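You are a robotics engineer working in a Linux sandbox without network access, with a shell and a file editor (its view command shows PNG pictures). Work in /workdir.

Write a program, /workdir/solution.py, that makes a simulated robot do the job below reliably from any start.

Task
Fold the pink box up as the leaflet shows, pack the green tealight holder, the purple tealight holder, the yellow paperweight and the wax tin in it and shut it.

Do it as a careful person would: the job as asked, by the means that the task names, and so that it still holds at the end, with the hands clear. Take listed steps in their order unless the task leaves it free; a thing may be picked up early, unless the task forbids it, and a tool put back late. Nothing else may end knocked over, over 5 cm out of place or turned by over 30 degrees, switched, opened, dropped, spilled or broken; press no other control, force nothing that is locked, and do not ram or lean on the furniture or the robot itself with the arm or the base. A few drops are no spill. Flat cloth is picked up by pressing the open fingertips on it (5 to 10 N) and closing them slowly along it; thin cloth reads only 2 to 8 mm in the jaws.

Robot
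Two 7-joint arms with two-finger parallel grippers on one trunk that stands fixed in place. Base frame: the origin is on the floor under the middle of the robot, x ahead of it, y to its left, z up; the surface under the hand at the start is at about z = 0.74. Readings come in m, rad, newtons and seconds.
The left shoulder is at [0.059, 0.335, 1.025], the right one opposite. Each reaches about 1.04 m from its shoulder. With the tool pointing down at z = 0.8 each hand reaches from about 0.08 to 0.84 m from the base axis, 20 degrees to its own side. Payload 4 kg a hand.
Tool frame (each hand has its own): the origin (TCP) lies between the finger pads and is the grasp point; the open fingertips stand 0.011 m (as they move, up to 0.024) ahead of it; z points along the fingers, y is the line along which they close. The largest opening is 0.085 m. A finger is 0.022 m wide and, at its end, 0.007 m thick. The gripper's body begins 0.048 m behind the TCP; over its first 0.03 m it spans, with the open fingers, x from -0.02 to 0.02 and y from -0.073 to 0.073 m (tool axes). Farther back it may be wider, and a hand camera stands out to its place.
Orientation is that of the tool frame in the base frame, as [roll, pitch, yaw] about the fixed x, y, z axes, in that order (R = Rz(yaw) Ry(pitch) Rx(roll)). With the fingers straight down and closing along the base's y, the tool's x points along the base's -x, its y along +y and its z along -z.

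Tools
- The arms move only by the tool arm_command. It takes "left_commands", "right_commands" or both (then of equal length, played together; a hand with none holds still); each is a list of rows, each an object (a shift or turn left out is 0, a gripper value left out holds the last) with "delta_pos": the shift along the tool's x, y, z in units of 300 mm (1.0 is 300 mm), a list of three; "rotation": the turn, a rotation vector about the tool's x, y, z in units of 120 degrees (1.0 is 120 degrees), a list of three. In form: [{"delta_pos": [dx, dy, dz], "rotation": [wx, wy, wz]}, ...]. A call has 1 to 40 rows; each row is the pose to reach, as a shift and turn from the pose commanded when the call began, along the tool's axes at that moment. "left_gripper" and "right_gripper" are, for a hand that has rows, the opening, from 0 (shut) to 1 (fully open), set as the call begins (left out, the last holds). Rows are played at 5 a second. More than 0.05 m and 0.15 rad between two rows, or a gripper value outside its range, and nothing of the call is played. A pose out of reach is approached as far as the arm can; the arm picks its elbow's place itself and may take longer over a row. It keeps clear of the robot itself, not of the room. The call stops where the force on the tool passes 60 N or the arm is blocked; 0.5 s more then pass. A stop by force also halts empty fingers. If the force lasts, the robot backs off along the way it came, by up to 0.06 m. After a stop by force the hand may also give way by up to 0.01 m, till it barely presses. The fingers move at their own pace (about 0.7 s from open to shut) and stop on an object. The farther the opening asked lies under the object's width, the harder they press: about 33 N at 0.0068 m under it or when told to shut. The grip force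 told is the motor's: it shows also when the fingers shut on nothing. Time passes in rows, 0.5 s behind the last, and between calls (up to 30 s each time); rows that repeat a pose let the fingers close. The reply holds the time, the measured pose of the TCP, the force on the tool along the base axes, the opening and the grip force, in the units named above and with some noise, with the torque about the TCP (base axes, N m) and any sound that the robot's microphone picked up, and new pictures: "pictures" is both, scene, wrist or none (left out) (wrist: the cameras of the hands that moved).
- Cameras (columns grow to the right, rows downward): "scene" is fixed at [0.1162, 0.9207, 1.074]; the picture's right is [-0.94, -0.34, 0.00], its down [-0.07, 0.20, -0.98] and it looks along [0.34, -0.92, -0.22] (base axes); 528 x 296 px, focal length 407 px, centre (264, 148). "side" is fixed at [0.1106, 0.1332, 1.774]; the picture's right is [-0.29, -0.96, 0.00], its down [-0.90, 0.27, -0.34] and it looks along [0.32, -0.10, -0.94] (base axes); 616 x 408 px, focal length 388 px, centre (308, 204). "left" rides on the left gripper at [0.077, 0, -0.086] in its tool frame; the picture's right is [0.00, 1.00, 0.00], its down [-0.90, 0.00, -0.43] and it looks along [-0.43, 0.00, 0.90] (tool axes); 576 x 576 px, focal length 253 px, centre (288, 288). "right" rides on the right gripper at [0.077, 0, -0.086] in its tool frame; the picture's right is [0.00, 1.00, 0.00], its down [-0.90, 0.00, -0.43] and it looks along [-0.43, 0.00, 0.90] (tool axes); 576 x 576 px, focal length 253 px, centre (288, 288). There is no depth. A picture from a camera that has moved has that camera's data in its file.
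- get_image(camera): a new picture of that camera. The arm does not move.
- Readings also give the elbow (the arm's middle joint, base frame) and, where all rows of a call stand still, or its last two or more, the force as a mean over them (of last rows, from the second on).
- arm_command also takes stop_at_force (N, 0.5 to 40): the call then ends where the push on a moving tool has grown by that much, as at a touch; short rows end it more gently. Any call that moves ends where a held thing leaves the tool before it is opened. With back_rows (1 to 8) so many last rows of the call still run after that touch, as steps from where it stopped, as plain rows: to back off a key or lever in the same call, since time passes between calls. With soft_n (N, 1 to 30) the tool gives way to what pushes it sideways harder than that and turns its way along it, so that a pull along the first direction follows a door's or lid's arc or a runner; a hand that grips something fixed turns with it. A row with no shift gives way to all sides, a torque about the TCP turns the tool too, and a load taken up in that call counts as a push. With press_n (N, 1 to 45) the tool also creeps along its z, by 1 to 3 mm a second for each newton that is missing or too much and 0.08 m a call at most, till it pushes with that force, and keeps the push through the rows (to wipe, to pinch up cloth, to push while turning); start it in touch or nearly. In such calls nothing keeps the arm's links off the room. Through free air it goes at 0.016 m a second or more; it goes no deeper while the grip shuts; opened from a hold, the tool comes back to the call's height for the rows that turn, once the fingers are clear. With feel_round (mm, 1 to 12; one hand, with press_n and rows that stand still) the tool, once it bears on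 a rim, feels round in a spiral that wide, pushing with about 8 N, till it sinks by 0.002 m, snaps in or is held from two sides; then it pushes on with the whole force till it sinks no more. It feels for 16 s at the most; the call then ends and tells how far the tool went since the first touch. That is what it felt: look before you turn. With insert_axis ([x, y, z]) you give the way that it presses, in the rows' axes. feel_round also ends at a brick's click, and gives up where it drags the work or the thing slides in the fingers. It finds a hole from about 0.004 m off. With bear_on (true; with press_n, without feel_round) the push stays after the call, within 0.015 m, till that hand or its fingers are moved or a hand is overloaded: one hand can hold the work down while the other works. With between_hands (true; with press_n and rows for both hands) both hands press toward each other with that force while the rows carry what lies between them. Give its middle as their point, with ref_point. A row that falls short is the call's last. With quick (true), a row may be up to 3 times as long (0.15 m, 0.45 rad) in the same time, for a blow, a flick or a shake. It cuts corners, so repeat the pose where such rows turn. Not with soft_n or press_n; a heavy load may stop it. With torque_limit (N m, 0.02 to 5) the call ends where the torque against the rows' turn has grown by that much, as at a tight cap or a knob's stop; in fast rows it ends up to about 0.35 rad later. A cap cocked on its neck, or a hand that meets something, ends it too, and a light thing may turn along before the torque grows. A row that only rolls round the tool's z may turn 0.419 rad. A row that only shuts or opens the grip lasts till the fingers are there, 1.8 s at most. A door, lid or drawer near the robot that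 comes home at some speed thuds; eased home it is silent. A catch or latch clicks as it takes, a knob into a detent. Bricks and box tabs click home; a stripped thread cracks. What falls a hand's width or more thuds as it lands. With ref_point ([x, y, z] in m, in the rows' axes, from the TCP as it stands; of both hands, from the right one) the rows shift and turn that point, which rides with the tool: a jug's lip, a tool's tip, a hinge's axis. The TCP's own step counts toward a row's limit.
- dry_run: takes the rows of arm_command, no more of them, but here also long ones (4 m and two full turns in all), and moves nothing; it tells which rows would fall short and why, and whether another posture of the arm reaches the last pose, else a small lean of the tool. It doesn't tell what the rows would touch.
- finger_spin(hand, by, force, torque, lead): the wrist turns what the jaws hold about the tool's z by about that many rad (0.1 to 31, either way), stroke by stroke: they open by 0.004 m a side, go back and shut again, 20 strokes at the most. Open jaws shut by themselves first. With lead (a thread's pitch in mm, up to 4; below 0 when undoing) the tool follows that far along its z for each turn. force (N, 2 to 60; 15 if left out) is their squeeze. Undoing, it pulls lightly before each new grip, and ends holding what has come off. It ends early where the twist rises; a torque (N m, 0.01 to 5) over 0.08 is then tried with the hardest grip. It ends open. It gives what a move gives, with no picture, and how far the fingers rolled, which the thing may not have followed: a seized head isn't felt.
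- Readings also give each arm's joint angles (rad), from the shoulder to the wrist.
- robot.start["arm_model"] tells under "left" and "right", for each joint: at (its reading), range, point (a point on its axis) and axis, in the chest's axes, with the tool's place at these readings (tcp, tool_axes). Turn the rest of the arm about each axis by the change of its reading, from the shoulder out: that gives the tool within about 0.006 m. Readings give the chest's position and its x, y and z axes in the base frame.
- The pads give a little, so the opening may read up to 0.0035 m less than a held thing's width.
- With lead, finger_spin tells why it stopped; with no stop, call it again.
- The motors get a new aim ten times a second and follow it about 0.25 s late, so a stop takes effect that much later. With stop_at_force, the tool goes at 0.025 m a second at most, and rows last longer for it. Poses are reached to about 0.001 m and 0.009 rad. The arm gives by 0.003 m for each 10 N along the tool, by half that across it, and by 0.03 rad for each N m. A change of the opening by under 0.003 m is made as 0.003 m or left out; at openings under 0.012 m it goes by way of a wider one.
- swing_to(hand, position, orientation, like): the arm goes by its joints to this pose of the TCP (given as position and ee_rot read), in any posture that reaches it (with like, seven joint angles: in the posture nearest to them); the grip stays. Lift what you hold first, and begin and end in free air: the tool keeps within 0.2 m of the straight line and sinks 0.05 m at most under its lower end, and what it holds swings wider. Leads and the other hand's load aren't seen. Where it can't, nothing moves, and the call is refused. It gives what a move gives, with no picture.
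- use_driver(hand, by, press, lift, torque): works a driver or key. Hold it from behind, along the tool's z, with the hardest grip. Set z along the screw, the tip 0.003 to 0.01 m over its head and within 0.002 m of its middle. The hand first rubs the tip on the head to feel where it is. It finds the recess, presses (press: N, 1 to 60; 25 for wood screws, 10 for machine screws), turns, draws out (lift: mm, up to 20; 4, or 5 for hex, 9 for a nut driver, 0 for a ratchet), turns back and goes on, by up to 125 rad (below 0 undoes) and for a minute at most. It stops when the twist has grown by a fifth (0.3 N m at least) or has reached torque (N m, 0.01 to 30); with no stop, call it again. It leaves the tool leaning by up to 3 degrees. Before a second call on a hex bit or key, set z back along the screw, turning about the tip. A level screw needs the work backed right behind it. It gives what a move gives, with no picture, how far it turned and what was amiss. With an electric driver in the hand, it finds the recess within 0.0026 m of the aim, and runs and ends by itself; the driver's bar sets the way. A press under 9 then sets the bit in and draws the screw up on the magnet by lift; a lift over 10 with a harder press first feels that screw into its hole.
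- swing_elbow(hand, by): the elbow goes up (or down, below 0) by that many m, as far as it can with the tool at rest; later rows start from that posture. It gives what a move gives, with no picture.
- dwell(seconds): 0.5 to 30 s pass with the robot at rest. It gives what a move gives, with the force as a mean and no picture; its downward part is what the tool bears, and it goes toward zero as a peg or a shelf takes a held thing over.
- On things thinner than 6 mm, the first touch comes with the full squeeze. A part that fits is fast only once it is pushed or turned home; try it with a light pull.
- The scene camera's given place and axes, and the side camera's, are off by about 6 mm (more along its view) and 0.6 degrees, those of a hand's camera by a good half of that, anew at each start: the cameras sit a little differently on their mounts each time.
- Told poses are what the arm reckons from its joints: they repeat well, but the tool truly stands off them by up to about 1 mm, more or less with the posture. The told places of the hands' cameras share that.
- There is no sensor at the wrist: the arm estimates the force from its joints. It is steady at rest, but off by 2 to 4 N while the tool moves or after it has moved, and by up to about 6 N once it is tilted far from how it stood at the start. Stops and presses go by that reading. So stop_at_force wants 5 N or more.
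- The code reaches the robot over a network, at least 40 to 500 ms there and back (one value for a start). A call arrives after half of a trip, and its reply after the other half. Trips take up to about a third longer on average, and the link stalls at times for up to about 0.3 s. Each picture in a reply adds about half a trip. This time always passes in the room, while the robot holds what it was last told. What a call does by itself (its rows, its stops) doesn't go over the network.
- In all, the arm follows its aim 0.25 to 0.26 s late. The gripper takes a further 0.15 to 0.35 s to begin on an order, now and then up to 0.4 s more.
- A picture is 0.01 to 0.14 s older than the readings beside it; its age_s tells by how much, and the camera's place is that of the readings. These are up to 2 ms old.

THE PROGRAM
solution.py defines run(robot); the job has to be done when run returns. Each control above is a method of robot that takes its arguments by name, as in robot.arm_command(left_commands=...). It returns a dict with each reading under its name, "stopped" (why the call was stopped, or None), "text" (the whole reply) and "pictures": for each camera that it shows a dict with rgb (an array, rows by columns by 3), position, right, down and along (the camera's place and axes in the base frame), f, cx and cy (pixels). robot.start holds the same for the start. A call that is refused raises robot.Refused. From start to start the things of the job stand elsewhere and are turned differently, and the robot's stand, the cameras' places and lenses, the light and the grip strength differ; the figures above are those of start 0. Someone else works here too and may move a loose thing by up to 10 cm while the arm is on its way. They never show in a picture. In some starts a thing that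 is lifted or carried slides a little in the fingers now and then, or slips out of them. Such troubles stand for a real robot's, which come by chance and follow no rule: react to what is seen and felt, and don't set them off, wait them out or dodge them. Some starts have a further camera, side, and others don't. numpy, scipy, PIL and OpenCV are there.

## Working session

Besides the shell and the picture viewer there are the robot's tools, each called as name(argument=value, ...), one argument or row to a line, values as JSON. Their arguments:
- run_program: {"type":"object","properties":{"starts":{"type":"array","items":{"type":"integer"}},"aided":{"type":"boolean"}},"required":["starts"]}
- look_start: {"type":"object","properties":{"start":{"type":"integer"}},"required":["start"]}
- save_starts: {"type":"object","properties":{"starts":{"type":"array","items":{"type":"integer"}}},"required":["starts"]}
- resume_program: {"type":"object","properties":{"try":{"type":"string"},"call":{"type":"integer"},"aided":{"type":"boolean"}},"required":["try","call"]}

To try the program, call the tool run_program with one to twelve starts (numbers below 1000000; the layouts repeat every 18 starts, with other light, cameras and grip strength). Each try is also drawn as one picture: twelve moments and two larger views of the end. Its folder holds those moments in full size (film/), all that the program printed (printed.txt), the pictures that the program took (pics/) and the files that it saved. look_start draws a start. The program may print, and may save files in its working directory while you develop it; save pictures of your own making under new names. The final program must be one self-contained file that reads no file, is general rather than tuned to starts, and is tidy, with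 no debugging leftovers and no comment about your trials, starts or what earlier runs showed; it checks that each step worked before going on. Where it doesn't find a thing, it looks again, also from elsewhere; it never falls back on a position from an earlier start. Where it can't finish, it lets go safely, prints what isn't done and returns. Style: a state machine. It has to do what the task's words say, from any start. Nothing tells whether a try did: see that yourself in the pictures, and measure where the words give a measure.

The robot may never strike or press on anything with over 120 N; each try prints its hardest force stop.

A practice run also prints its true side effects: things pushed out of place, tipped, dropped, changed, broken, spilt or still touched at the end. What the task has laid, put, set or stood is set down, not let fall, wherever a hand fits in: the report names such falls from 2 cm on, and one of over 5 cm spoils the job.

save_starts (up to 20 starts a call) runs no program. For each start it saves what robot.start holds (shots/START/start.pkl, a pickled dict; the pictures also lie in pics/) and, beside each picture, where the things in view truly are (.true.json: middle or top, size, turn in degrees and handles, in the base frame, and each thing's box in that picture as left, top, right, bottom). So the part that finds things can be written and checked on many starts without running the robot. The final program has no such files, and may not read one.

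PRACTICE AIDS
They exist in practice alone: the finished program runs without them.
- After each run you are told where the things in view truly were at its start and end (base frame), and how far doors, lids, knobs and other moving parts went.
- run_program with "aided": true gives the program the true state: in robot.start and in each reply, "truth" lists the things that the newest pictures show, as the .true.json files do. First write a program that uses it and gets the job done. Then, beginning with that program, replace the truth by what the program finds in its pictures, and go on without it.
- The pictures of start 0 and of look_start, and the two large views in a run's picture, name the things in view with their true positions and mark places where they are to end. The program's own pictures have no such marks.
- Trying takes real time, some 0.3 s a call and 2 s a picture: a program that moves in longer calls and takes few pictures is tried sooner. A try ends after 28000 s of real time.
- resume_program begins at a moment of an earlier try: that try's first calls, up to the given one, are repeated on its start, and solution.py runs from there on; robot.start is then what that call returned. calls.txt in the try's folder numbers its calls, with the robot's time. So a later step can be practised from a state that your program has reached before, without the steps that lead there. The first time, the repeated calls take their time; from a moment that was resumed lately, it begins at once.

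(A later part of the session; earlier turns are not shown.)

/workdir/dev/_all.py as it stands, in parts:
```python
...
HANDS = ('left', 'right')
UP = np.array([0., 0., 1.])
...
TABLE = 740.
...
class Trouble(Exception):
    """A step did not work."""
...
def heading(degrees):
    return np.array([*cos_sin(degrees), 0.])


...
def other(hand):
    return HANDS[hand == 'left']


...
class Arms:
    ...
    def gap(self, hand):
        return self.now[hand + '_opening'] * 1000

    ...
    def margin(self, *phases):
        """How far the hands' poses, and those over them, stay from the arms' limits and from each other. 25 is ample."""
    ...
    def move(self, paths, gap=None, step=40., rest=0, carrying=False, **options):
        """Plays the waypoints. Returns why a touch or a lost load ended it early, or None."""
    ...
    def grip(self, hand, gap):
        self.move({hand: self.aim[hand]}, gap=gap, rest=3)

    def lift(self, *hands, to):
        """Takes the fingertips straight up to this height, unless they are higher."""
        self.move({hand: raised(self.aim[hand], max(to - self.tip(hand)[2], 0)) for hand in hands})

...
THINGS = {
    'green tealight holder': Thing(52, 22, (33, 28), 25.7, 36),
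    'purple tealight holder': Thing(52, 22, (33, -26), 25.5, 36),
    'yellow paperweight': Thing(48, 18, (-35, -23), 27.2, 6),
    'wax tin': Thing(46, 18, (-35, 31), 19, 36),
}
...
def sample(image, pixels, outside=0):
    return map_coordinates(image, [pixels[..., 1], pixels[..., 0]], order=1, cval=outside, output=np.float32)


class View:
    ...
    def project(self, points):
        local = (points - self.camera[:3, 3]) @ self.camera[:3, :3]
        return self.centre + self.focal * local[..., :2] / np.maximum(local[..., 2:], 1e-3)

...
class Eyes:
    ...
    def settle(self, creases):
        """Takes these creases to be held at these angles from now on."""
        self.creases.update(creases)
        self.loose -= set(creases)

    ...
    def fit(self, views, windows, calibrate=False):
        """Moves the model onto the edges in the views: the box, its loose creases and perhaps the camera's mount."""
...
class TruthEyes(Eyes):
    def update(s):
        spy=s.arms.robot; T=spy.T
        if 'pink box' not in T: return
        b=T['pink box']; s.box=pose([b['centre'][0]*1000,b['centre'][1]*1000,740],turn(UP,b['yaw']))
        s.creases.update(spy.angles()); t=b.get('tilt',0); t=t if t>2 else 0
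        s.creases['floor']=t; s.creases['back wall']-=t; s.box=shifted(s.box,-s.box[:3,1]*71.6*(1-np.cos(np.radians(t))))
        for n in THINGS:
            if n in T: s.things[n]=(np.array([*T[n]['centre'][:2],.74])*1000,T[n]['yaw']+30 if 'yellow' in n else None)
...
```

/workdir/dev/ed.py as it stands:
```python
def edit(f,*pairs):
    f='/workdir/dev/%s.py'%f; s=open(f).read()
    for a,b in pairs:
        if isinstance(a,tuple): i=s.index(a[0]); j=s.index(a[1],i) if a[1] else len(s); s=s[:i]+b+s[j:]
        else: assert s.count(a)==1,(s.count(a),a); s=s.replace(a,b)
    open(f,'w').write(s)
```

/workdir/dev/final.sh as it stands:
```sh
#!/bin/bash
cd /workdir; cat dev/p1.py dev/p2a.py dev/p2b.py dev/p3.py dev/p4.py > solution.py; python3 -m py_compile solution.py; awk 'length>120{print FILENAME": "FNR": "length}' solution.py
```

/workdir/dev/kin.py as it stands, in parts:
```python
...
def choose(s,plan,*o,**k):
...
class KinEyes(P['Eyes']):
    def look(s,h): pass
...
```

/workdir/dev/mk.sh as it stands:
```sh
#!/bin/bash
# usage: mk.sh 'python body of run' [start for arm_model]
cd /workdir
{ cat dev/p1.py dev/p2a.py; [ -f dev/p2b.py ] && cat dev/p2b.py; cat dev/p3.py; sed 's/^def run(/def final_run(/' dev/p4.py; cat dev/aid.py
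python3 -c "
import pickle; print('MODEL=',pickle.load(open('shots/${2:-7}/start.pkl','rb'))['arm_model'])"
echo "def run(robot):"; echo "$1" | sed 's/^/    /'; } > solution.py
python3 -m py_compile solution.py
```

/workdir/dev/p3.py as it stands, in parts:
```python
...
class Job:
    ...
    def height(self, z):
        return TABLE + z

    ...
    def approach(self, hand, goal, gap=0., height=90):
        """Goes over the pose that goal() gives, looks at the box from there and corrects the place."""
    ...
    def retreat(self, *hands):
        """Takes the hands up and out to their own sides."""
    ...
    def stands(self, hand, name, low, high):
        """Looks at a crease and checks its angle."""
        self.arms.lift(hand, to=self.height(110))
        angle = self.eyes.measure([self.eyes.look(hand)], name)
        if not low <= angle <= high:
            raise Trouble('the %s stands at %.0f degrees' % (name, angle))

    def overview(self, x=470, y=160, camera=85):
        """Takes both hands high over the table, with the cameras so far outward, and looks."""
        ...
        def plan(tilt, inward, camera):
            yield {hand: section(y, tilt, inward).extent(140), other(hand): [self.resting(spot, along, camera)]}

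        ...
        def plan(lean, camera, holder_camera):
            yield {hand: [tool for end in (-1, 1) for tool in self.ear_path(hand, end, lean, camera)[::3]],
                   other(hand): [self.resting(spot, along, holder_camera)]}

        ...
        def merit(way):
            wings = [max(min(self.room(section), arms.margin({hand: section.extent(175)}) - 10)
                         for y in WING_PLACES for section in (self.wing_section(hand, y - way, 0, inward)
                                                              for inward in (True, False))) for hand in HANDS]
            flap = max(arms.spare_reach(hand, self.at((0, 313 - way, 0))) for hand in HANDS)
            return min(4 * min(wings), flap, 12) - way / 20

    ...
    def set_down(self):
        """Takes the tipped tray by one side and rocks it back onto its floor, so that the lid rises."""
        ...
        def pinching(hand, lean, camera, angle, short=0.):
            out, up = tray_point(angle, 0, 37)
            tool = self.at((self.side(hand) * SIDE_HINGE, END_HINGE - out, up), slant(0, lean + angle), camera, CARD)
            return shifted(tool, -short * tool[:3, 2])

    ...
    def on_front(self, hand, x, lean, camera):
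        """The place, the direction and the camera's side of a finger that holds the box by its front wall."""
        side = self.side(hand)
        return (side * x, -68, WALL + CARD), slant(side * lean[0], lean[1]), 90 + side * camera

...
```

```bash
cd /workdir; cut -c1-175 runs/054_start5/log.txt | sed 's/Ls=.*in=9[0-9]//' | awk '/== 15 done/{f=1} f' | grep -v "^       bw=35 flap=55" | head -120; cut -c1-175 runs/054_start5/log.txt | sed 's/Ls=.*in=9[0-9]//' | sed -n 8,36p; ls runs/054_start5/pics | tail -30 | tr '\n' ' '
```

```text
   == 15 done
#93 t=944 swing_to left q[-45  37 -80 106  39  71  67]
#94 t=948 circle:390<travel:379<approach:887 | l12 [-56.  -59.8  94.5] F[ 0 -1  1] g0.0 q[-29  51 -76 138 100  27  67]
#95 pic left  bw=35 flap=55 Lw=91 Rw=90 [0.429, 0.03, 0.741] -73.0 0
   V match  [2.2 1.8] -0.1 sup(169, 8) flap-55 Rw-90
   V find yel [ 5.2 -1.5]
   V find wax [ 8.1 -1.9]
#96 t=950 approach:890<hold:907<shut_lid:1501 | l1 [-55.5 -59.4  94.6] F[ 0 -2  2] g0.0 q[-28  51 -76 138 100  27  67]
#97 t=951 bear:897<hold:908<shut_lid:1501 | l1 [-55.7 -59.1  62.8] F[1 0 3] g0.0 q[-27  60 -76 139 111  35  61]
#98 t=953 bear:899<hold:908<shut_lid:1501 | l5 [-56.6 -57.9  54.5] F[2 1 8] g0.0 q[-26  63 -75 140 114  36  59]
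#99 t=955 bear:904<hold:908<shut_lid:1501 | l3 [-56.6 -57.9  54.2] F[ 1  3 22] g0.0 q[-27  63 -75 140 115  37  58]
#100 t=959 swing_to right q[   3   17  -15  105    5   59 -113]
#101 t=963 circle:390<travel:379<approach:887 | r14 [ 12.4 207.5 168.4] F[-1  1  2] g61.6 q[  33   52  -13   49   16   69 -117]
#102 pic right  bw=35 flap=55 Lw=91 Rw=90 [0.428, 0.03, 0.741] -73.0 0
   V match FAIL [2.5 2.8] -0.1 sup(52, 167) flap-55 Rw-90
   == 16 TROUBLE the box is not seen where it should be
#103 t=966 lift:326<withdraw:984<final_run:1574 | r2 [ 12.9 207.3 230.3] F[-2  2 -1] g61.6 q[  33   51  -13   40   15   79 -115]
#104 t=970 go_home:334<withdraw:984<final_run:1574 | r12 [252.4 -76.7 195.3] F[-1  0  1] g61.6 q[   4   17  -13  105    4   58 -113]
#105 t=971 let_go:915<withdraw:984<final_run:1574 | l2 [-57.6 -58.9  54.6] F[3 1 8] g0.0 q[-26  63 -75 140 114  36  59]
       bw=34 flap=55 Lw=91 Rw=90 [0.427, 0.03, 0.741] -73.0 0
#106 t=973 lift:326<withdraw:984<final_run:1574 | l5 [-56.7 -59.  227.4] F[ 1 -1  0] g0.0 q[ -41   50 -107  125   58   47   97]
       bw=34 flap=55 Lw=91 Rw=90 [0.426, 0.031, 0.741] -73.0 0
#107 t=976 go_home:334<withdraw:984<final_run:1574 | l12 [-254.    75.6  185.1] F[1 0 1] g0.0 q[-45  44 -87 106  46  77  91]
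       bw=34 flap=55 Lw=91 Rw=90 [0.426, 0.031, 0.741] -73.0 0
#108 t=989 swing_to left q[ -17   37  -68   88   34   79 -138]
       bw=34 flap=55 Lw=91 Rw=90 [0.426, 0.031, 0.741] -73.0 0
#109 t=990 swing_to right q[  16   21  -10   89    4   70 -111]
       bw=34 flap=55 Lw=91 Rw=90 [0.426, 0.031, 0.741] -73.0 0
#110 t=994 overview:945<take_stock:952<g:1682 | l3 [-114.7   75.2  235.8] F[0 0 0] g0.0 q[ -17   37  -68   88   34   79 -138] | r3 [191.9 -17.7 235.6] F[1 0 1] g0.0 q[  15   2
       bw=34 flap=55 Lw=91 Rw=90 [0.426, 0.031, 0.741] -73.0 0
#111 pic left  bw=34 flap=55 Lw=91 Rw=90 [0.426, 0.031, 0.741] -73.0 0
#112 pic right  bw=34 flap=55 Lw=91 Rw=90 [0.426, 0.031, 0.741] -73.0 0
#113 t=1000 swing_to left q[-30  34 -78  97  34  77 -55]
       bw=34 flap=55 Lw=91 Rw=90 [0.426, 0.031, 0.741] -73.0 0
#114 t=1005 swing_to right q[  6  15 -17  98   5  67 -24]
       bw=34 flap=55 Lw=91 Rw=90 [0.426, 0.031, 0.741] -73.0 0
#115 t=1007 overview:945<take_stock:952<g:1682 | l3 [-164.5   48.2  236.1] F[1 1 1] g0.0 q[-30  34 -78  97  34  77 -55] | r3 [217.9 -67.9 235.6] F[-1  1  0] g0.0 q[  6  15 -17
       bw=34 flap=55 Lw=91 Rw=90 [0.426, 0.031, 0.741] -73.0 0
#116 pic left  bw=34 flap=55 Lw=91 Rw=90 [0.426, 0.031, 0.741] -73.0 0
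#117 pic right  bw=34 flap=55 Lw=91 Rw=90 [0.426, 0.031, 0.741] -73.0 0
   V measure 0.996273651408308 [0.7 1.1] 0.4 sup(746, 184) flap-55 Rw-90
   V measure 54.31143258771216 [0.7 1.1] 0.4 sup(792, 107) Rw-90
   V match  [0.7 1.1] 0.4 sup(792, 107) Rw-90
   V find gre [-2.3  2.9]
   V find pur [-1.6  2.8]
   V find yel [ 3.3 -0.9]
   V find wax [-2.   3.3]
#118 t=1039 lift:326<retreat:924<take_stock:969 | l1 [-160.7   52.8  236.1] F[1 1 1] g0.0 q[-30  34 -78  97  34  77 -55] | r1 [220.8 -66.4 235.6] F[-1  1  0] g0.0 q[  6  15 -1
       bw=34 flap=55 Lw=91 Rw=90 [0.426, 0.031, 0.741] -73.0 0
#119 t=1040 go_home:334<retreat:925<take_stock:969 | l3 [-253.3   79.3  190. ] F[ 3 -1  1] g0.0 q[-46  36 -78 107  37  69 -51] | r3 [253.4 -79.  191.5] F[-1  1  2] g0.0 q[  2 
       bw=34 flap=55 Lw=91 Rw=90 [0.426, 0.031, 0.741] -73.0 0
   == stock done
#120 t=1074 swing_to left q[ -6  15 -15 107   5  58 -94]
       bw=34 flap=55 Lw=91 Rw=90 [0.426, 0.031, 0.741] -73.0 0
#121 t=1078 circle:390<travel:379<approach:887 | l13 [-56.3 -59.6  94.1] F[ 1 -1  1] g0.0 q[ -24   39  -63  139  -65  -12 -129]
       bw=34 flap=55 Lw=91 Rw=90 [0.426, 0.031, 0.741] -73.0 0
#122 pic left  bw=34 flap=55 Lw=91 Rw=90 [0.426, 0.031, 0.741] -73.0 0
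   V match  [2.8 0.5] 0.2 sup(173, 7) Rw-90
   V find yel [ 4.  -2.1]
   V find wax [ 7.2 -3.1]
#123 t=1080 approach:890<hold:907<shut_lid:1501 | l1 [-56.  -59.7  93.9] F[0 0 1] g0.0 q[ -23   39  -63  139  -65  -12 -129]
       bw=34 flap=55 Lw=91 Rw=90 [0.426, 0.031, 0.741] -73.0 0
#124 t=1082 bear:897<hold:908<shut_lid:1501 | l1 [-55.8 -60.1  63.3] F[1 0 1] g0.0 q[ -22   50  -64  140  -55  -22 -136]
       bw=34 flap=55 Lw=91 Rw=90 [0.426, 0.031, 0.741] -73.0 0
#125 t=1083 bear:899<hold:908<shut_lid:1501 | l5 [-55.8 -58.9  56. ] F[ 3  0 11] g0.0 q[ -22   53  -65  141  -52  -25 -137]
       bw=34 flap=55 Lw=91 Rw=90 [0.426, 0.031, 0.741] -73.0 0
#126 t=1085 bear:904<hold:908<shut_lid:1501 | l2 [-55.9 -59.   55.8] F[ 3  0 22] g0.0 q[ -23   53  -65  141  -52  -25 -137]
       bw=34 flap=55 Lw=91 Rw=90 [0.426, 0.031, 0.741] -73.0 0
#127 t=1090 swing_to right q[   4   16  -13  106    4   58 -113]
       bw=34 flap=55 Lw=91 Rw=90 [0.426, 0.031, 0.741] -73.0 0
#128 t=1094 circle:390<travel:379<approach:887 | r14 [ 12.  206.1 169.3] F[1 1 2] g61.6 q[  33   52  -13   49   16   69 -117]
       bw=34 flap=55 Lw=91 Rw=90 [0.426, 0.031, 0.741] -73.0 0
#129 pic right  bw=34 flap=55 Lw=91 Rw=90 [0.426, 0.031, 0.741] -73.0 0
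   V match  [-0.9 -0.5] 0.5 sup(176, 34) Rw-90
   V find gre [-4.3  1.7]
   V find wax [-3.4  1.9]
#130 t=1096 approach:890<shut_lid:1502<g:1682 | r1 [ 12.1 206.5 169.6] F[-1  1  0] g61.6 q[  33   52  -13   49   16   70 -117]
       bw=34 flap=55 Lw=91 Rw=90 [0.426, 0.031, 0.741] -73.0 0
#131 t=1099 follow:1498<shut_lid:1505<g:1682 | r3 [ 12.  206.   82.1] F[-2  1  2] g62.0 q[  32   56  -13   57   18   58 -120]
       bw=34 flap=63 Lw=91 Rw=90 [0.426, 0.031, 0.741] -73.0 0
#132 t=1107 shut_lid:1506<g:1682<final_run:1570 | r32 [ 11.6 -19.8 150. ] F[0 2 3] g62.0 q[  33   33  -18   89   11   59 -127]
       bw=34 lid=30 flap=55 Lw=91 Rw=90 [0.425, 0.031, 0.742] -73.0 0
#133 t=1108 let_go:915<go_behind:1535<shut_lid:1508 | l3 [-51.8 -57.8  61.5] F[ 1 -1  0] g0.0 q[ -23   52  -65  141  -53  -24 -136]
       bw=34 lid=30 flap=55 Lw=91 Rw=90 [0.424, 0.031, 0.741] -73.0 0
#134 t=1109 go_behind:1537<shut_lid:1508<g:1682 | l2 [-92.6 -63.1  91.6] F[ 2 -1  0] g0.0 q[ -33   41  -66  144  -56  -13 -133]
       bw=34 lid=29 flap=55 Lw=91 Rw=90 [0.424, 0.03, 0.741] -73.0 0
#135 t=1113 circle:390<travel:377<go_behind:1538 | l8 [-250.3   81.2  189.7] F[ 1 -1  0] g0.0 q[  -4   15  -11  108    3   57 -129]
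       bw=90 lid=29 flap=55 Lw=91 Rw=90 [0.422, 0.03, 0.741] -73.0 0
#136 t=1119 swing_to left q[ -8  15 -17 108   5  58 -42]
       bw=90 lid=28 flap=55 Lw=91 Rw=90 [0.422, 0.03, 0.741] -73.0 0
#137 t=1121 circle:390<travel:379<go_behind:1538 | l6 [-139.3  105.1   60.2] F[ 1 -1  1] g69.6 q[  7  37 -16 105  14  41 -47]
       bw=90 lid=28 flap=55 Lw=91 Rw=90 [0.421, 0.029, 0.741] -73.0 0
#138 t=1123 go_behind:1539<shut_lid:1508<g:1682 | l5 [  1.  104.9  41.4] F[ 0 -2  0] g69.6 q[ 15  55 -19  72   6  65 -48]
       bw=90 lid=28 flap=55 Lw=91 Rw=90 [0.421, 0.029, 0.741] -73.0 0
#139 pic right  bw=90 lid=28 flap=55 Lw=91 Rw=90 [0.421, 0.029, 0.741] -73.0 0
   V match  [-2.3 -0.1] 0.3 sup(156, 40) Rw-90
#140 t=1126 shut_lid:1512<g:1682<final_run:1570 | l4 [ 0.2 83.  40.7] F[ 0 -1  1] g69.6 q[ 16  52 -19  77   6  62 -49]
       bw=90 lid=28 flap=55 Lw=91 Rw=90 [0.42, 0.029, 0.741] -73.0 0
#141 t=1128 follow:1498<shut_lid:1513<g:1682 | r7 [ 11.5 -65.   98.5] F[-2  2  2] g62.0 q[  35   33  -18  102   13   47 -132]
       bw=90 lid=64 flap=55 Lw=91 Rw=90 [0.417, 0.029, 0.741] -73.0 0
#142 t=1130 follow:1498<shut_lid:1514<g:1682 | r4 [ 11.4 -40.2  87.3] F[-1  0  4] g62.0 q[  35   36  -17   98   13   48 -130]
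       bw=85 lid=71 flap=64 Lw=91 Rw=90 [0.418, 0.029, 0.741] -73.0 0
#143 t=1132 follow:1498<shut_lid:1515<g:1682 | r7 [ 11.4 -20.5  75.5] F[-3 -4  3] g62.4 q[  36   37  -15   98   16   43 -132]
       bw=85 lid=73 flap=113 Lw=91 Rw=90 [0.418, 0.029, 0.741] -73.0 0
#144 t=1135 follow:1498<shut_lid:1516<g:1682 | r9 [ 11.4 -26.5  63.4] F[0 1 8] g63.2 q[  38   37  -13  102   17   39 -134]
       bw=87 lid=80 flap=109 Lw=91 Rw=90 [0.418, 0.029, 0.741] -73.0 0
#145 t=1137 follow:1498<shut_lid:1518<g:1682 | r4 [ 11.1 -31.   65.7] F[-2  4  4] g63.6 q[  37   37  -14  101   15   41 -132]
       bw=90 lid=75 flap=108 Lw=91 Rw=90 [0.417, 0.029, 0.741] -73.0 0
#146 t=1139 follow:1498<shut_lid:1519<g:1682 | r6 [ 10.8 -33.4  60.1] F[-1  1 11] g64.7 q[  34   41  -18   96   14   48 -130]
       bw=89 lid=85 flap=93 Lw=91 Rw=90 [0.416, 0.029, 0.741] -73.0 0
#147 t=1140 follow:1498<shut_lid:1518<g:1682 | r6 [ 11.7 -39.8  51.8] F[0 1 2] g60.5 q[  33   42  -18   95   13   50 -129]
       bw=90 lid=92 flap=89 Lw=91 Rw=90 [0.416, 0.029, 0.741] -73.0 0
   ! stopped in row 1 (right hand): the held thing left the tool; the commanded pose is now the measured one
#148 t=1142 follow:1498<shut_lid:1518<g:1682 | r6 [ 12.  -35.   61.9] F[-1  0  1] g60.5 q[  36   38  -16  100   16   42 -133]
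       bw=90 lid=92 flap=88 Lw=91 Rw=90 [0.416, 0.029, 0.741] -73.0 0
#149 t=1144 follow:1498<shut_lid:1519<g:1682 | r6 [ 11.8 -39.8  51.8] F[-1  2  3] g60.5 q[  33   42  -18   94   13   50 -129]
       bw=90 lid=92 flap=88 Lw=91 Rw=90 [0.416, 0.029, 0.741] -73.0 0
#150 t=1146 shut_lid:1525<g:1682<final_run:1570 | r4 [ 12.  -40.   71.5] F[-1  2 -1] g60.5 q[  33   41  -18   94   12   52 -128]
       bw=90 lid=92 flap=88 Lw=91 Rw=90 [0.416, 0.029, 0.741] -73.0 0
#151 t=1147 shut_lid:1526<g:1682<final_run:1570 | l2 [  0.5 104.8  41. ] F[ 1 -2  0] g69.6 q[ 15  54 -19  73   6  64 -47] | r2 [ 12.6 -40.3 122.3] F[-2  1  1] g60.5 q[  32   3
       Lw=91 [0.441, 0.034, 0.784] -73.0 36
#6 t=751 circle:390<travel:379<approach:887 | l6 [-86.3  46.2 166.9] F[-1 -2  1] g30.0 q[ -9  48 -54  80  20  82 120]
       bw=36 Lw=91 [0.441, 0.034, 0.784] -73.0 36
#7 pic left  bw=36 Lw=91 [0.441, 0.034, 0.784] -73.0 36
   V match  [1.3 1.4] -0.4 sup(148, 36) RF+90 bw-36
   V find gre [2.1 0.8]
#8 t=753 approach:890<set_down:1343<g:1682 | l1 [-86.4  46.2 166.8] F[-1 -2  0] g30.0 q[ -9  48 -54  79  20  82 120]
       bw=36 Lw=91 [0.441, 0.034, 0.784] -73.0 36
#9 t=755 set_down:1344<g:1682<final_run:1570 | l6 [-87.   33.7  72.4] F[1 1 1] g30.0 q[ -8  54 -50  87  25  69 118]
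       bw=36 Lw=91 [0.441, 0.034, 0.784] -73.0 36
#10 t=758 set_down:1345<g:1682<final_run:1570 | l6 [-85.8  33.8  72.1] F[0 1 1] g2.9 q[ -8  54 -50  87  25  69 118]
       bw=36 Lw=91 [0.442, 0.032, 0.784] -73.0 36
#11 t=762 set_down:1348<g:1682<final_run:1570 | l16 [-86.5  -1.1  37.6] F[ 0 -1  1] g2.9 q[ 24  35 -26 122  58  32  67]
       bw=35 Lw=91 [0.428, 0.03, 0.742] -73.0 0
#12 t=764 grip:322<set_down:1349<g:1682 | l4 [-86.1  -1.1  37.8] F[ 1 -1  1] g30.0 q[ 24  35 -26 122  59  32  67]
       bw=35 Lw=91 [0.429, 0.03, 0.741] -73.0 0
#13 t=765 set_down:1350<g:1682<final_run:1570 | l1 [-87.  -10.2  71.7] F[1 0 0] g30.0 q[ 21  30 -31 121  52  37  72]
       bw=35 Lw=91 [0.429, 0.03, 0.741] -73.0 0
#14 t=766 lift:326<stands:936<set_down:1353 | l1 [-86.8 -10.3 109.8] F[ 2 -1  0] g30.0 q[ 17  26 -35 119  45  42  80]
       bw=35 Lw=91 [0.429, 0.03, 0.741] -73.0 0
#15 pic left  bw=35 Lw=91 [0.429, 0.03, 0.741] -73.0 0
   V measure 34.36656124159236 [2.2 1.4] -0.1 sup(143, 20) RF+90
#16 t=772 lift:326<retreat:924<set_down:1355 | l1 [-88.1 -10.6 109.5] F[ 2 -1 -1] g30.0 q[ 17  26 -35 118  45  42  80] | r1 [250.8 -79.6 191.3] F[-2  1  0] g0.0 q[-34  35 -74 
       bw=35 Lw=91 [0.429, 0.03, 0.741] -73.0 0
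#17 t=774 go_home:334<retreat:925<set_down:1355 | l7 [-253.    76.7  191.4] F[ 1 -1  1] g30.0 q[-21  18 -34 107  11  59  95] | r7 [253.4 -77.4 190.7] F[0 0 0] g0.0 q[-33  33 -
       bw=35 flap=55 Lw=91 [0.429, 0.03, 0.741] -73.0 0
   == 11 done
#18 t=777 swing_to left q[-37  25 -59 106  24  63 126]
       bw=35 flap=55 Lw=91 [0.429, 0.03, 0.741] -73.0 0
425_right.json 425_right.png 429_left.json 429_left.png 437_left.json 437_left.png 444_left.json 444_left.png 450_left.json 450_left.png 457_right.json 457_right.png 466_left.json 466_left.png 467_right.json 467_right.png 472_left.json 472_left.png 473_right.json 473_right.png 479_left.json 479_left.png 486_right.json 486_right.png 496_right.json 496_right.png 511_right.json 511_right.png 513_right.json 513_right.png 
```

```bash
cd /workdir; cat > /tmp/e.py <<'EOF'
import sys; sys.path.insert(0,'dev')
from ed import edit
edit('p1',
("self.obstacles = np.array([-UP])", "self.obstacles = NO_POINTS"),
("WIDEST = 85.3 ", "NO_POINTS = np.array([-UP])     # one that nothing comes near\nWIDEST = 85.3 "),
)
edit('p2b',
("> 10 else np.array([-UP])", "> 10 else NO_POINTS"),
("for z in (8, THINGS[name].height)] + [-UP])", "for z in (8, THINGS[name].height)] + [*NO_POINTS])"),
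)
edit('p3',
("        arms = self.arms\n        self.set_down()\n\n        def merit(way):", "        arms = self.arms\n        arms.obstacles = NO_POINTS\n\n        def merit(way):"),
("        if not way:\n            return\n", "        if not way:\n            return\n        if self.eyes.creases['floor'] > 10:\n            self.set_down()\n"),
(("        if start > 5:\n", "    def on_front(self"), '''        arms.obstacles = NO_POINTS
        *attitude, hand = arms.choose(plan, (-15, -25, -5), (-90, 90), HANDS)
        self.approach(hand, lambda: pinching(hand, *attitude, start, 35), 30, 165)
        arms.move({hand: [pinching(hand, *attitude, start, short) for short in (35, 0)]}, step=20)
        arms.move({hand: arms.aim[hand]}, gap=0, rest=5)
        if not 1 < arms.gap(hand) < 6:
            raise Trouble('the side of the box is not between the fingers')
        arms.move({hand: [pinching(hand, *attitude, angle) for angle in np.linspace(start, 0, 15)]}, rest=1)
        arms.grip(hand, 30)
        arms.move({hand: pinching(hand, *attitude, 0, 35)})
        eyes.creases.update({'floor': 0, 'back wall': start})
        eyes.loose.add('lid')
        self.stands(hand, 'back wall', 22, 55)
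        eyes.settle({'floor': 0})
        self.retreat(*HANDS)

'''))
edit('p4', ("Job.set_down, 0)", "Job.set_down, 4)"))
edit('aid',
("    E.overviews=[E.look(h) for h in HANDS]; E.__class__,c", "    job.arms.lift(*HANDS,to=job.height(190)); job.overview(); job.overview(430,200,0); E.__class__,c"))
EOF
python3 /tmp/e.py; for f in p1 p2a p2b p3 p4; do awk -v f=$f 'length>120{print f":"FNR": "$0}' dev/$f.py; done
```

```text
p1:220:         """How far the hands' poses, and those over them, stay from the arms' limits and from each other. 25 is ample."""
p1:236:         """The first combination of the options whose plan, a list of phases, has the best margin. Sets the elbows for it."""
p1:390:         places = [[*(centre + radius * heading(own + angle)[:2]), z] for radius, angle, z in a + np.outer(shares, b - a)]
p2b:92:         for contour in sum((cv2.findContours(mask, cv2.RETR_EXTERNAL, cv2.CHAIN_APPROX_SIMPLE)[0] for mask in masks), ()):
p2b:207:         maps = {level: sum(sample(view.card - 2. * view.bare, view.project(np.dstack([x, y, 0 * x + TABLE + 12 * level])))
p2b:267:             light, bare = (median_filter(sample(image, pixels), 13, mode='nearest') for image in (view.light, view.bare))
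p3:668:         """Brings a hand over a thing, open and turned to fit. Returns it, the pose to grip at and the rest of the plan."""
p3:698:         """The hand that shuts the lid, its camera's side and first tilt, and how the other one holds the box clear of the lid."""
```

```bash
cd /workdir; cat > /tmp/e.py <<'EOF'
import sys; sys.path.insert(0,'dev')
from ed import edit
edit('p1',
("How far the hands' poses, and those over them, stay from the arms' limits and from each other. 25 is ample.", "How far the poses, and those over them, keep from limits, obstacles and the other arm. 25 is ample."),
("The first combination of the options whose plan, a list of phases, has the best margin. Sets the elbows for it.", "The first combination of the options whose plan of phases has the best margin. Sets the elbows for it."),
("        places = [[*(centre + radius * heading(own + angle)[:2]), z] for radius, angle, z in a + np.outer(shares, b - a)]",
 "        places = [[*(centre + radius * heading(own + angle)[:2]), z]\n                  for radius, angle, z in a + np.outer(shares, b - a)]"),
)
edit('p2b',
("        for contour in sum((cv2.findContours(mask, cv2.RETR_EXTERNAL, cv2.CHAIN_APPROX_SIMPLE)[0] for mask in masks), ()):\n",
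 "        contours = [contour for mask in masks\n                    for contour in cv2.findContours(mask, cv2.RETR_EXTERNAL, cv2.CHAIN_APPROX_SIMPLE)[0]]\n        for contour in contours:\n"),
("""        maps = {level: sum(sample(view.card - 2. * view.bare, view.project(np.dstack([x, y, 0 * x + TABLE + 12 * level])))
                           for view in views) for level in set(levels)}
""", """        table = np.dstack([x, y, np.full_like(x, TABLE)])
        maps = {level: sum(sample(view.card - 2. * view.bare, view.project(table + 12 * level * UP)) for view in views)
                for level in set(levels)}
"""),
("            light, bare = (median_filter(sample(image, pixels), 13, mode='nearest') for image in (view.light, view.bare))",
 "            light, bare = (median_filter(sample(image, pixels), 13, mode='nearest')\n                           for image in (view.light, view.bare))"),
)
edit('p3',
("Brings a hand over a thing, open and turned to fit. Returns it, the pose to grip at and the rest of the plan.", "Brings an open hand over a thing. Returns the hand, the pose to grip at and the rest of the plan."),
("The hand that shuts the lid, its camera's side and first tilt, and how the other one holds the box clear of the lid.", "How the hand that shuts the lid is turned, and how the other one holds the box clear of the lid."),
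)
EOF
python3 /tmp/e.py; dev/final.sh; mkdir -p dev/bak12; cp dev/p*.py dev/bak12/; dev/mk.sh 'dev_run(robot,tries=3)'
```

```text
(no output)
```

run_program(
  starts=[0,15,4,1],
  aided=true,
)

```text
start 0: the program ran to its end; ended at 850 s after 410 calls; force stops 0; side effects: none; picture: runs/055_start0/film.png
truly, at the start (base frame, m): pink box middle [0.583, 0.092, 0.741], turned 104.0 degrees; green tealight holder middle [0.561, 0.36, 0.751], turned -7.0 degrees; pink box inside top [0.581, 0.092, 0.743], turned 104.0 degrees; purple tealight holder middle [0.29, -0.112, 0.751], turned -128.0 degrees; yellow paperweight middle [0.519, -0.205, 0.749], turned -38.0 degrees; wax tin middle [0.362, 0.289, 0.749], turned 115.0 degrees; pink box right back ear middle [0.463, 0.176, 0.741], turned to 0.0 degrees (shut 90.0, open 0.0); pink box left lid wing middle [0.423, -0.052, 0.741], turned to 0.0 degrees (shut 90.0, open 0.0); pink box right side middle [0.556, 0.2, 0.741], turned to 0.0 degrees (shut 90.0, open 0.0); pink box left back ear middle [0.518, -0.039, 0.741], turned to 0.0 degrees (shut 90.0, open 0.0); pink box right lid wing middle [0.374, 0.142, 0.741], turned to 0.0 degrees (shut 90.0, open 0.0); pink box lid middle [0.402, 0.046, 0.741], turned to 0.0 degrees (shut 90.0, open 0.0); pink box right front ear middle [0.65, 0.224, 0.741], turned to -0.0 degrees (shut 90.0, open 0.0); pink box back wall middle [0.49, 0.068, 0.741], turned to -0.0 degrees (shut 90.0, open 0.0); pink box lid flap middle [0.318, 0.024, 0.741], turned to 0.0 degrees (shut 90.0, open 0.0); pink box left side middle [0.61, -0.016, 0.741], turned to 0.0 degrees (shut 90.0, open 0.0)
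truly, at the end (base frame, m): pink box middle [0.58, 0.09, 0.741], turned 104.0 degrees; green tealight holder middle [0.545, 0.116, 0.754], turned -67.0 degrees; pink box inside top [0.578, 0.09, 0.743], turned 104.0 degrees; purple tealight holder middle [0.6, 0.128, 0.754], turned -114.0 degrees; yellow paperweight middle [0.614, 0.06, 0.752], turned -48.0 degrees; wax tin middle [0.559, 0.051, 0.752], turned 99.0 degrees; pink box left back ear middle [0.528, 0.016, 0.766], turned to 89.4 degrees (shut 90.0, open 0.0); pink box right side middle [0.559, 0.174, 0.766], turned to 89.4 degrees (shut 90.0, open 0.0); pink box right lid wing middle [0.556, 0.169, 0.77], turned to 89.6 degrees (shut 90.0, open 0.0); pink box left lid wing middle [0.596, 0.009, 0.77], turned to 89.4 degrees (shut 90.0, open 0.0); pink box left side middle [0.601, 0.006, 0.766], turned to 89.4 degrees (shut 90.0, open 0.0); pink box right back ear middle [0.499, 0.131, 0.766], turned to 89.4 degrees (shut 90.0, open 0.0); pink box back wall middle [0.51, 0.072, 0.766], turned to 87.8 degrees (shut 90.0, open 0.0); pink box right front ear middle [0.632, 0.162, 0.766], turned to 89.6 degrees (shut 90.0, open 0.0); pink box lid middle [0.573, 0.088, 0.789], turned to 93.8 degrees (shut 90.0, open 0.0); folded teal t-shirt middle [0.396, -0.445, 0.771], turned -89.0 degrees
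truly, parts that move: pink box right back ear turns from 90 (shut) to 0 (open) degrees: 0 at the start, -2 to 162.6 on the way, 89.4 at the end; pink box left lid wing turns from 90 (shut) to 0 (open) degrees: 0 at the start, 0 to 171.8 on the way, 89.4 at the end; pink box right side turns from 90 (shut) to 0 (open) degrees: 0 at the start, 0 to 135.6 on the way, 89.4 at the end; pink box left back ear turns from 90 (shut) to 0 (open) degrees: 0 at the start, -1.9 to 161.2 on the way, 89.4 at the end; pink box right lid wing turns from 90 (shut) to 0 (open) degrees: 0 at the start, 0 to 172 on the way, 89.6 at the end; pink box lid turns from 90 (shut) to 0 (open) degrees: 0 at the start, -0.3 to 93.8 on the way, 93.8 at the end; pink box right front ear turns from 90 (shut) to 0 (open) degrees: -0 at the start, -2 to 162.7 on the way, 89.6 at the end; pink box back wall turns from 90 (shut) to 0 (open) degrees: -0 at the start, -1.5 to 90.6 on the way, 87.8 at the end
0#19 1#43 2#68 3#96 4#124 5#177 6#184 7#204 8#232 9#261 10#286 11#298 12#317 13#336 14#354 15#373 16#410 The box is folded, packed and shut.
Ls=89 Rs=89 LF=90 RF=90 LB=89 RB=89 fw=89 top=89 in=90 bw=88 lid=94 flap=86 Lw=89 Rw=90 [0.58, 0.09, 0.741] 104.0 0 [('gre', [33.0, 30.0, 14.0], 0), ('pur', [31.0, -27.0, 14.0], 0), ('yel', [-39.0, -23.0, 12.0], 0), ('wax', [-34.0, 32.0, 12.0], 0)]

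start 15: the program ran to its end; ended at 1132 s after 513 calls; force stops 0; side effects: none; picture: runs/055_start15/film.png
truly, at the start (base frame, m): pink box middle [0.578, 0.003, 0.741], turned -51.0 degrees; green tealight holder middle [0.419, 0.12, 0.751], turned -158.0 degrees; pink box inside top [0.579, 0.005, 0.743], turned -51.0 degrees; purple tealight holder middle [0.774, -0.147, 0.751], turned -26.0 degrees; yellow paperweight middle [0.743, -0.251, 0.749], turned -99.0 degrees; wax tin middle [0.445, 0.229, 0.749], turned 24.0 degrees; pink box left back ear middle [0.581, 0.15, 0.741], turned to 0.0 degrees (shut 90.0, open 0.0); pink box left side middle [0.507, 0.089, 0.741], turned to 0.0 degrees (shut 90.0, open 0.0); pink box left lid wing middle [0.661, 0.202, 0.741], turned to 0.0 degrees (shut 90.0, open 0.0); pink box left front ear middle [0.432, 0.027, 0.741], turned to -0.0 degrees (shut 90.0, open 0.0); pink box right front ear middle [0.573, -0.144, 0.741], turned to -0.0 degrees (shut 90.0, open 0.0); pink box back wall middle [0.652, 0.065, 0.741], turned to -0.0 degrees (shut 90.0, open 0.0); pink box inner wall middle [0.461, -0.093, 0.741], turned to -0.0 degrees (shut 90.0, open 0.0); pink box wall top middle [0.482, -0.075, 0.741], turned to -0.0 degrees (shut 90.0, open 0.0); pink box lid middle [0.723, 0.122, 0.741], turned to -0.0 degrees (shut 90.0, open 0.0); pink box front wall middle [0.503, -0.058, 0.741], turned to -0.0 degrees (shut 90.0, open 0.0)
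truly, at the end (base frame, m): pink box middle [0.492, -0.067, 0.741], turned -53.0 degrees; green tealight holder middle [0.536, -0.077, 0.754], turned -137.0 degrees; pink box inside top [0.493, -0.066, 0.743], turned -53.0 degrees; purple tealight holder middle [0.492, -0.111, 0.754], turned -6.0 degrees; yellow paperweight middle [0.453, -0.054, 0.752], turned 156.0 degrees; wax tin middle [0.498, -0.021, 0.752], turned 31.0 degrees; pink box right front ear middle [0.471, -0.154, 0.766], turned to 89.6 degrees (shut 90.0, open 0.0); pink box left back ear middle [0.511, 0.021, 0.766], turned to 89.6 degrees (shut 90.0, open 0.0); pink box left lid wing middle [0.444, 0.0, 0.77], turned to 88.5 degrees (shut 90.0, open 0.0); pink box left side middle [0.44, 0.002, 0.766], turned to 89.4 degrees (shut 90.0, open 0.0); pink box wall top middle [0.437, -0.108, 0.791], turned to 84.6 degrees (shut 90.0, open 0.0); pink box right side middle [0.544, -0.137, 0.766], turned to 89.4 degrees (shut 90.0, open 0.0); pink box right lid wing middle [0.543, -0.131, 0.77], turned to 89.2 degrees (shut 90.0, open 0.0); pink box front wall middle [0.434, -0.11, 0.766], turned to 89.4 degrees (shut 90.0, open 0.0); pink box inner wall middle [0.44, -0.106, 0.767], turned to 94.5 degrees (shut 90.0, open 0.0); pink box lid flap middle [0.443, -0.104, 0.767], turned to 88.2 degrees (shut 90.0, open 0.0)
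truly, parts that move: pink box left back ear turns from 90 (shut) to 0 (open) degrees: 0 at the start, -4.1 to 162.8 on the way, 89.6 at the end; pink box left side turns from 90 (shut) to 0 (open) degrees: 0 at the start, 0 to 136.9 on the way, 89.4 at the end; pink box left lid wing turns from 90 (shut) to 0 (open) degrees: 0 at the start, 0 to 169.9 on the way, 88.5 at the end; pink box left front ear turns from 90 (shut) to 0 (open) degrees: -0 at the start, -4.2 to 162.4 on the way, 89.6 at the end; pink box right front ear turns from 90 (shut) to 0 (open) degrees: -0 at the start, -1.2 to 162.4 on the way, 89.6 at the end; pink box back wall turns from 90 (shut) to 0 (open) degrees: -0 at the start, -1.5 to 90.5 on the way, 89.7 at the end; pink box inner wall turns from 90 (shut) to 0 (open) degrees: -0 at the start, -0 to 135.8 on the way, 94.5 at the end; pink box wall top turns from 90 (shut) to 0 (open) degrees: -0 at the start, -0 to 87.3 on the way, 84.6 at the end
0#19 1#44 2#70 3#98 4#126 5#181 6#197 7#219 8#247 9#276 10#301 11#313 12#332 13#351 14#370 15 #377 TROUBLE Ls=89 Rs=89 LF=90 RF=90 LB=86 RB=87 fw=89 top=85 in=94 bw=33 flap=54 Lw=89 Rw=89 [0.498, -0.063, 0.741] -52.0 0 
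Could not pack the wax tin: the wax tin is not between the fingers.
stock#393 15#438 16 #471 TROUBLE Ls=89 Rs=89 LF=90 RF=90 LB=90 RB=90 fw=89 top=85 in=94 bw=90 lid=91 flap=89 Lw=89 Rw=89 [0.493, -0.066, 0.741] -53.0 0 
Could not shut the lid: the lid stands at 79 degrees.
stock#487 16#513 The box is folded, packed and shut.
Ls=89 Rs=89 LF=90 RF=90 LB=90 RB=90 fw=89 top=85 in=94 bw=90 lid=92 flap=88 Lw=88 Rw=89 [0.492, -0.067, 0.741] -53.0 0 [('gre', [34.0, 32.0, 14.0], 0), ('pur', [36.0, -24.0, 14.0], 0), ('yel', [-33.0, -21.0, 12.0], 0), ('wax', [-33.0, 35.0, 12.0], 0)]

start 4: the program ran to its end; ended at 1068 s after 442 calls; force stops 0; side effects: none; picture: runs/055_start4/film.png
truly, at the start (base frame, m): pink box middle [0.522, -0.041, 0.741], turned -92.0 degrees; green tealight holder middle [0.361, 0.232, 0.751], turned 54.0 degrees; pink box inside top [0.523, -0.041, 0.743], turned -92.0 degrees; purple tealight holder middle [0.314, 0.109, 0.751], turned 137.0 degrees; yellow paperweight middle [0.422, -0.221, 0.749], turned 98.0 degrees; wax tin middle [0.505, 0.168, 0.749], turned -121.0 degrees; pink box right front ear middle [0.419, -0.147, 0.741], turned to -0.0 degrees (shut 90.0, open 0.0); pink box right side middle [0.517, -0.152, 0.741], turned to 0.0 degrees (shut 90.0, open 0.0); pink box front wall middle [0.425, -0.036, 0.741], turned to -0.0 degrees (shut 90.0, open 0.0); pink box wall top middle [0.398, -0.035, 0.741], turned to -0.0 degrees (shut 90.0, open 0.0); pink box inner wall middle [0.37, -0.034, 0.741], turned to 0.0 degrees (shut 90.0, open 0.0); pink box right back ear middle [0.612, -0.156, 0.741], turned to 0.0 degrees (shut 90.0, open 0.0); pink box left front ear middle [0.429, 0.075, 0.741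], turned to -0.0 degrees (shut 90.0, open 0.0); pink box back wall middle [0.618, -0.045, 0.741], turned to -0.0 degrees (shut 90.0, open 0.0); pink box left side middle [0.526, 0.07, 0.741], turned to 0.0 degrees (shut 90.0, open 0.0); pink box right lid wing middle [0.707, -0.149, 0.741], turned to 0.0 degrees (shut 90.0, open 0.0)
truly, at the end (base frame, m): pink box middle [0.375, -0.028, 0.741], turned -93.0 degrees; green tealight holder middle [0.405, -0.063, 0.754], turned 51.0 degrees; pink box inside top [0.377, -0.028, 0.743], turned -93.0 degrees; purple tealight holder middle [0.349, -0.059, 0.754], turned 179.0 degrees; yellow paperweight middle [0.357, 0.009, 0.752], turned 117.0 degrees; wax tin middle [0.409, 0.005, 0.752], turned -124.0 degrees; folded teal t-shirt middle [0.446, -0.445, 0.771], turned -89.0 degrees; folded teal t-shirt middle [0.449, -0.44, 0.75], turned -91.0 degrees; pink box right lid wing middle [0.373, -0.11, 0.77], turned to 90.1 degrees (shut 90.0, open 0.0); pink box right side middle [0.37, -0.114, 0.766], turned to 89.3 degrees (shut 90.0, open 0.0); pink box left side middle [0.38, 0.059, 0.766], turned to 89.3 degrees (shut 90.0, open 0.0); pink box left lid wing middle [0.382, 0.054, 0.77], turned to 90.4 degrees (shut 90.0, open 0.0); pink box right back ear middle [0.44, -0.091, 0.766], turned to 89.8 degrees (shut 90.0, open 0.0); pink box left back ear middle [0.447, 0.027, 0.766], turned to 89.8 degrees (shut 90.0, open 0.0); pink box left front ear middle [0.31, 0.034, 0.766], turned to 89.6 degrees (shut 90.0, open 0.0); pink box right front ear middle [0.304, -0.081, 0.766], turned to 89.6 degrees (shut 90.0, open 0.0)
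truly, parts that move: pink box right front ear turns from 90 (shut) to 0 (open) degrees: -0 at the start, -2 to 163.6 on the way, 89.6 at the end; pink box right side turns from 90 (shut) to 0 (open) degrees: 0 at the start, 0 to 135.6 on the way, 89.3 at the end; pink box front wall turns from 90 (shut) to 0 (open) degrees: -0 at the start, -0.1 to 90.6 on the way, 89.4 at the end; pink box wall top turns from 90 (shut) to 0 (open) degrees: -0 at the start, -0 to 89.1 on the way, 85 at the end; pink box inner wall turns from 90 (shut) to 0 (open) degrees: 0 at the start, 0 to 138 on the way, 94.1 at the end; pink box right back ear turns from 90 (shut) to 0 (open) degrees: 0 at the start, -2 to 161.1 on the way, 89.8 at the end; pink box left front ear turns from 90 (shut) to 0 (open) degrees: -0 at the start, -1.7 to 164.2 on the way, 89.6 at the end; pink box back wall turns from 90 (shut) to 0 (open) degrees: -0 at the start, -1.9 to 90.5 on the way, 90.3 at the end
0#19 1#43 2#68 3#96 4#125 5#198 6#214 7#236 8#265 9#294 10#319 11#331 12#350 13#368 14#387 15#406 16#442 The box is folded, packed and shut.
Ls=89 Rs=89 LF=90 RF=90 LB=90 RB=90 fw=89 top=85 in=94 bw=90 lid=91 flap=89 Lw=90 Rw=90 [0.375, -0.028, 0.741] -93.0 0 [('gre', [36.0, 31.0, 14.0], 0), ('pur', [35.0, -25.0, 14.0], 0), ('yel', [-33.0, -21.0, 12.0], 0), ('wax', [-33.0, 31.0, 12.0], 0)]

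start 1: the program ran to its end; ended at 1046 s after 453 calls; force stops 0; side effects: none; picture: runs/055_start1/film.png
truly, at the start (base frame, m): pink box middle [0.383, -0.089, 0.741], turned -72.0 degrees; green tealight holder middle [0.327, 0.182, 0.751], turned -39.0 degrees; pink box inside top [0.385, -0.089, 0.743], turned -72.0 degrees; purple tealight holder middle [0.329, -0.328, 0.751], turned -175.0 degrees; yellow paperweight middle [0.472, -0.32, 0.749], turned -117.0 degrees; wax tin middle [0.45, 0.141, 0.749], turned 143.0 degrees; pink box left lid wing middle [0.533, 0.065, 0.741], turned to 0.0 degrees (shut 90.0, open 0.0); pink box left back ear middle [0.44, 0.046, 0.741], turned to 0.0 degrees (shut 90.0, open 0.0); pink box lid middle [0.561, -0.031, 0.741], turned to -0.0 degrees (shut 90.0, open 0.0); pink box lid flap middle [0.643, -0.005, 0.741], turned to 0.0 degrees (shut 90.0, open 0.0); pink box back wall middle [0.474, -0.06, 0.741], turned to -0.0 degrees (shut 90.0, open 0.0); pink box left side middle [0.348, 0.016, 0.741], turned to 0.0 degrees (shut 90.0, open 0.0); pink box right lid wing middle [0.595, -0.126, 0.741], turned to 0.0 degrees (shut 90.0, open 0.0); pink box right back ear middle [0.508, -0.165, 0.741], turned to 0.0 degrees (shut 90.0, open 0.0); pink box right side middle [0.417, -0.195, 0.741], turned to 0.0 degrees (shut 90.0, open 0.0); pink box right front ear middle [0.325, -0.225, 0.741], turned to -0.0 degrees (shut 90.0, open 0.0)
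truly, at the end (base frame, m): pink box middle [0.354, -0.095, 0.741], turned -75.0 degrees; green tealight holder middle [0.391, -0.121, 0.754], turned -25.0 degrees; pink box inside top [0.356, -0.095, 0.743], turned -75.0 degrees; purple tealight holder middle [0.339, -0.135, 0.754], turned -160.0 degrees; yellow paperweight middle [0.322, -0.069, 0.752], turned -105.0 degrees; wax tin middle [0.378, -0.054, 0.752], turned 174.0 degrees; folded teal t-shirt middle [0.396, -0.545, 0.771], turned -89.0 degrees; pink box right side middle [0.377, -0.179, 0.766], turned to 89.3 degrees (shut 90.0, open 0.0); pink box right lid wing middle [0.378, -0.174, 0.771], turned to 89.6 degrees (shut 90.0, open 0.0); pink box left back ear middle [0.404, -0.02, 0.766], turned to 89.7 degrees (shut 90.0, open 0.0); folded teal t-shirt middle [0.399, -0.54, 0.75], turned -91.0 degrees; pink box left lid wing middle [0.334, -0.015, 0.771], turned to 89.7 degrees (shut 90.0, open 0.0); pink box left side middle [0.331, -0.011, 0.766], turned to 89.3 degrees (shut 90.0, open 0.0); pink box right front ear middle [0.303, -0.169, 0.766], turned to 89.6 degrees (shut 90.0, open 0.0); pink box right back ear middle [0.435, -0.134, 0.766], turned to 89.7 degrees (shut 90.0, open 0.0); pink box back wall middle [0.423, -0.076, 0.766], turned to 90.2 degrees (shut 90.0, open 0.0)
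truly, parts that move: pink box left lid wing turns from 90 (shut) to 0 (open) degrees: 0 at the start, 0 to 170.4 on the way, 89.7 at the end; pink box left back ear turns from 90 (shut) to 0 (open) degrees: 0 at the start, -3.6 to 162.5 on the way, 89.7 at the end; pink box lid turns from 90 (shut) to 0 (open) degrees: -0 at the start, -0.1 to 90.9 on the way, 90.9 at the end; pink box lid flap turns from 90 (shut) to 0 (open) degrees: 0 at the start, 0 to 113 on the way, 89.3 at the end; pink box back wall turns from 90 (shut) to 0 (open) degrees: -0 at the start, -1.4 to 90.5 on the way, 90.2 at the end; pink box left side turns from 90 (shut) to 0 (open) degrees: 0 at the start, 0 to 136.6 on the way, 89.3 at the end; pink box right lid wing turns from 90 (shut) to 0 (open) degrees: 0 at the start, 0 to 170.5 on the way, 89.6 at the end; pink box right back ear turns from 90 (shut) to 0 (open) degrees: 0 at the start, -1.4 to 161.3 on the way, 89.7 at the end
0#19 1#44 2#69 3#97 4#127 5#183 6#201 7#222 8#250 9#278 10#304 11#316 12#335 13#354 14#373 15 #382 TROUBLE Ls=89 Rs=89 LF=90 RF=90 LB=87 RB=86 fw=89 top=85 in=94 bw=34 flap=56 Lw=90 Rw=90 [0.361, -0.093, 0.741] -74.0 0 
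Could not pack the wax tin: the wax tin is not between the fingers.
stock#398 15#417 16#453 The box is folded, packed and shut.
Ls=89 Rs=89 LF=90 RF=90 LB=90 RB=90 fw=89 top=84 in=95 bw=90 lid=91 flap=89 Lw=90 Rw=90 [0.354, -0.095, 0.741] -75.0 0 [('gre', [35.0, 29.0, 14.0], 0), ('pur', [35.0, -25.0, 14.0], 0), ('yel', [-34.0, -24.0, 12.0], 0), ('wax', [-34.0, 34.0, 12.0], 0)]
```

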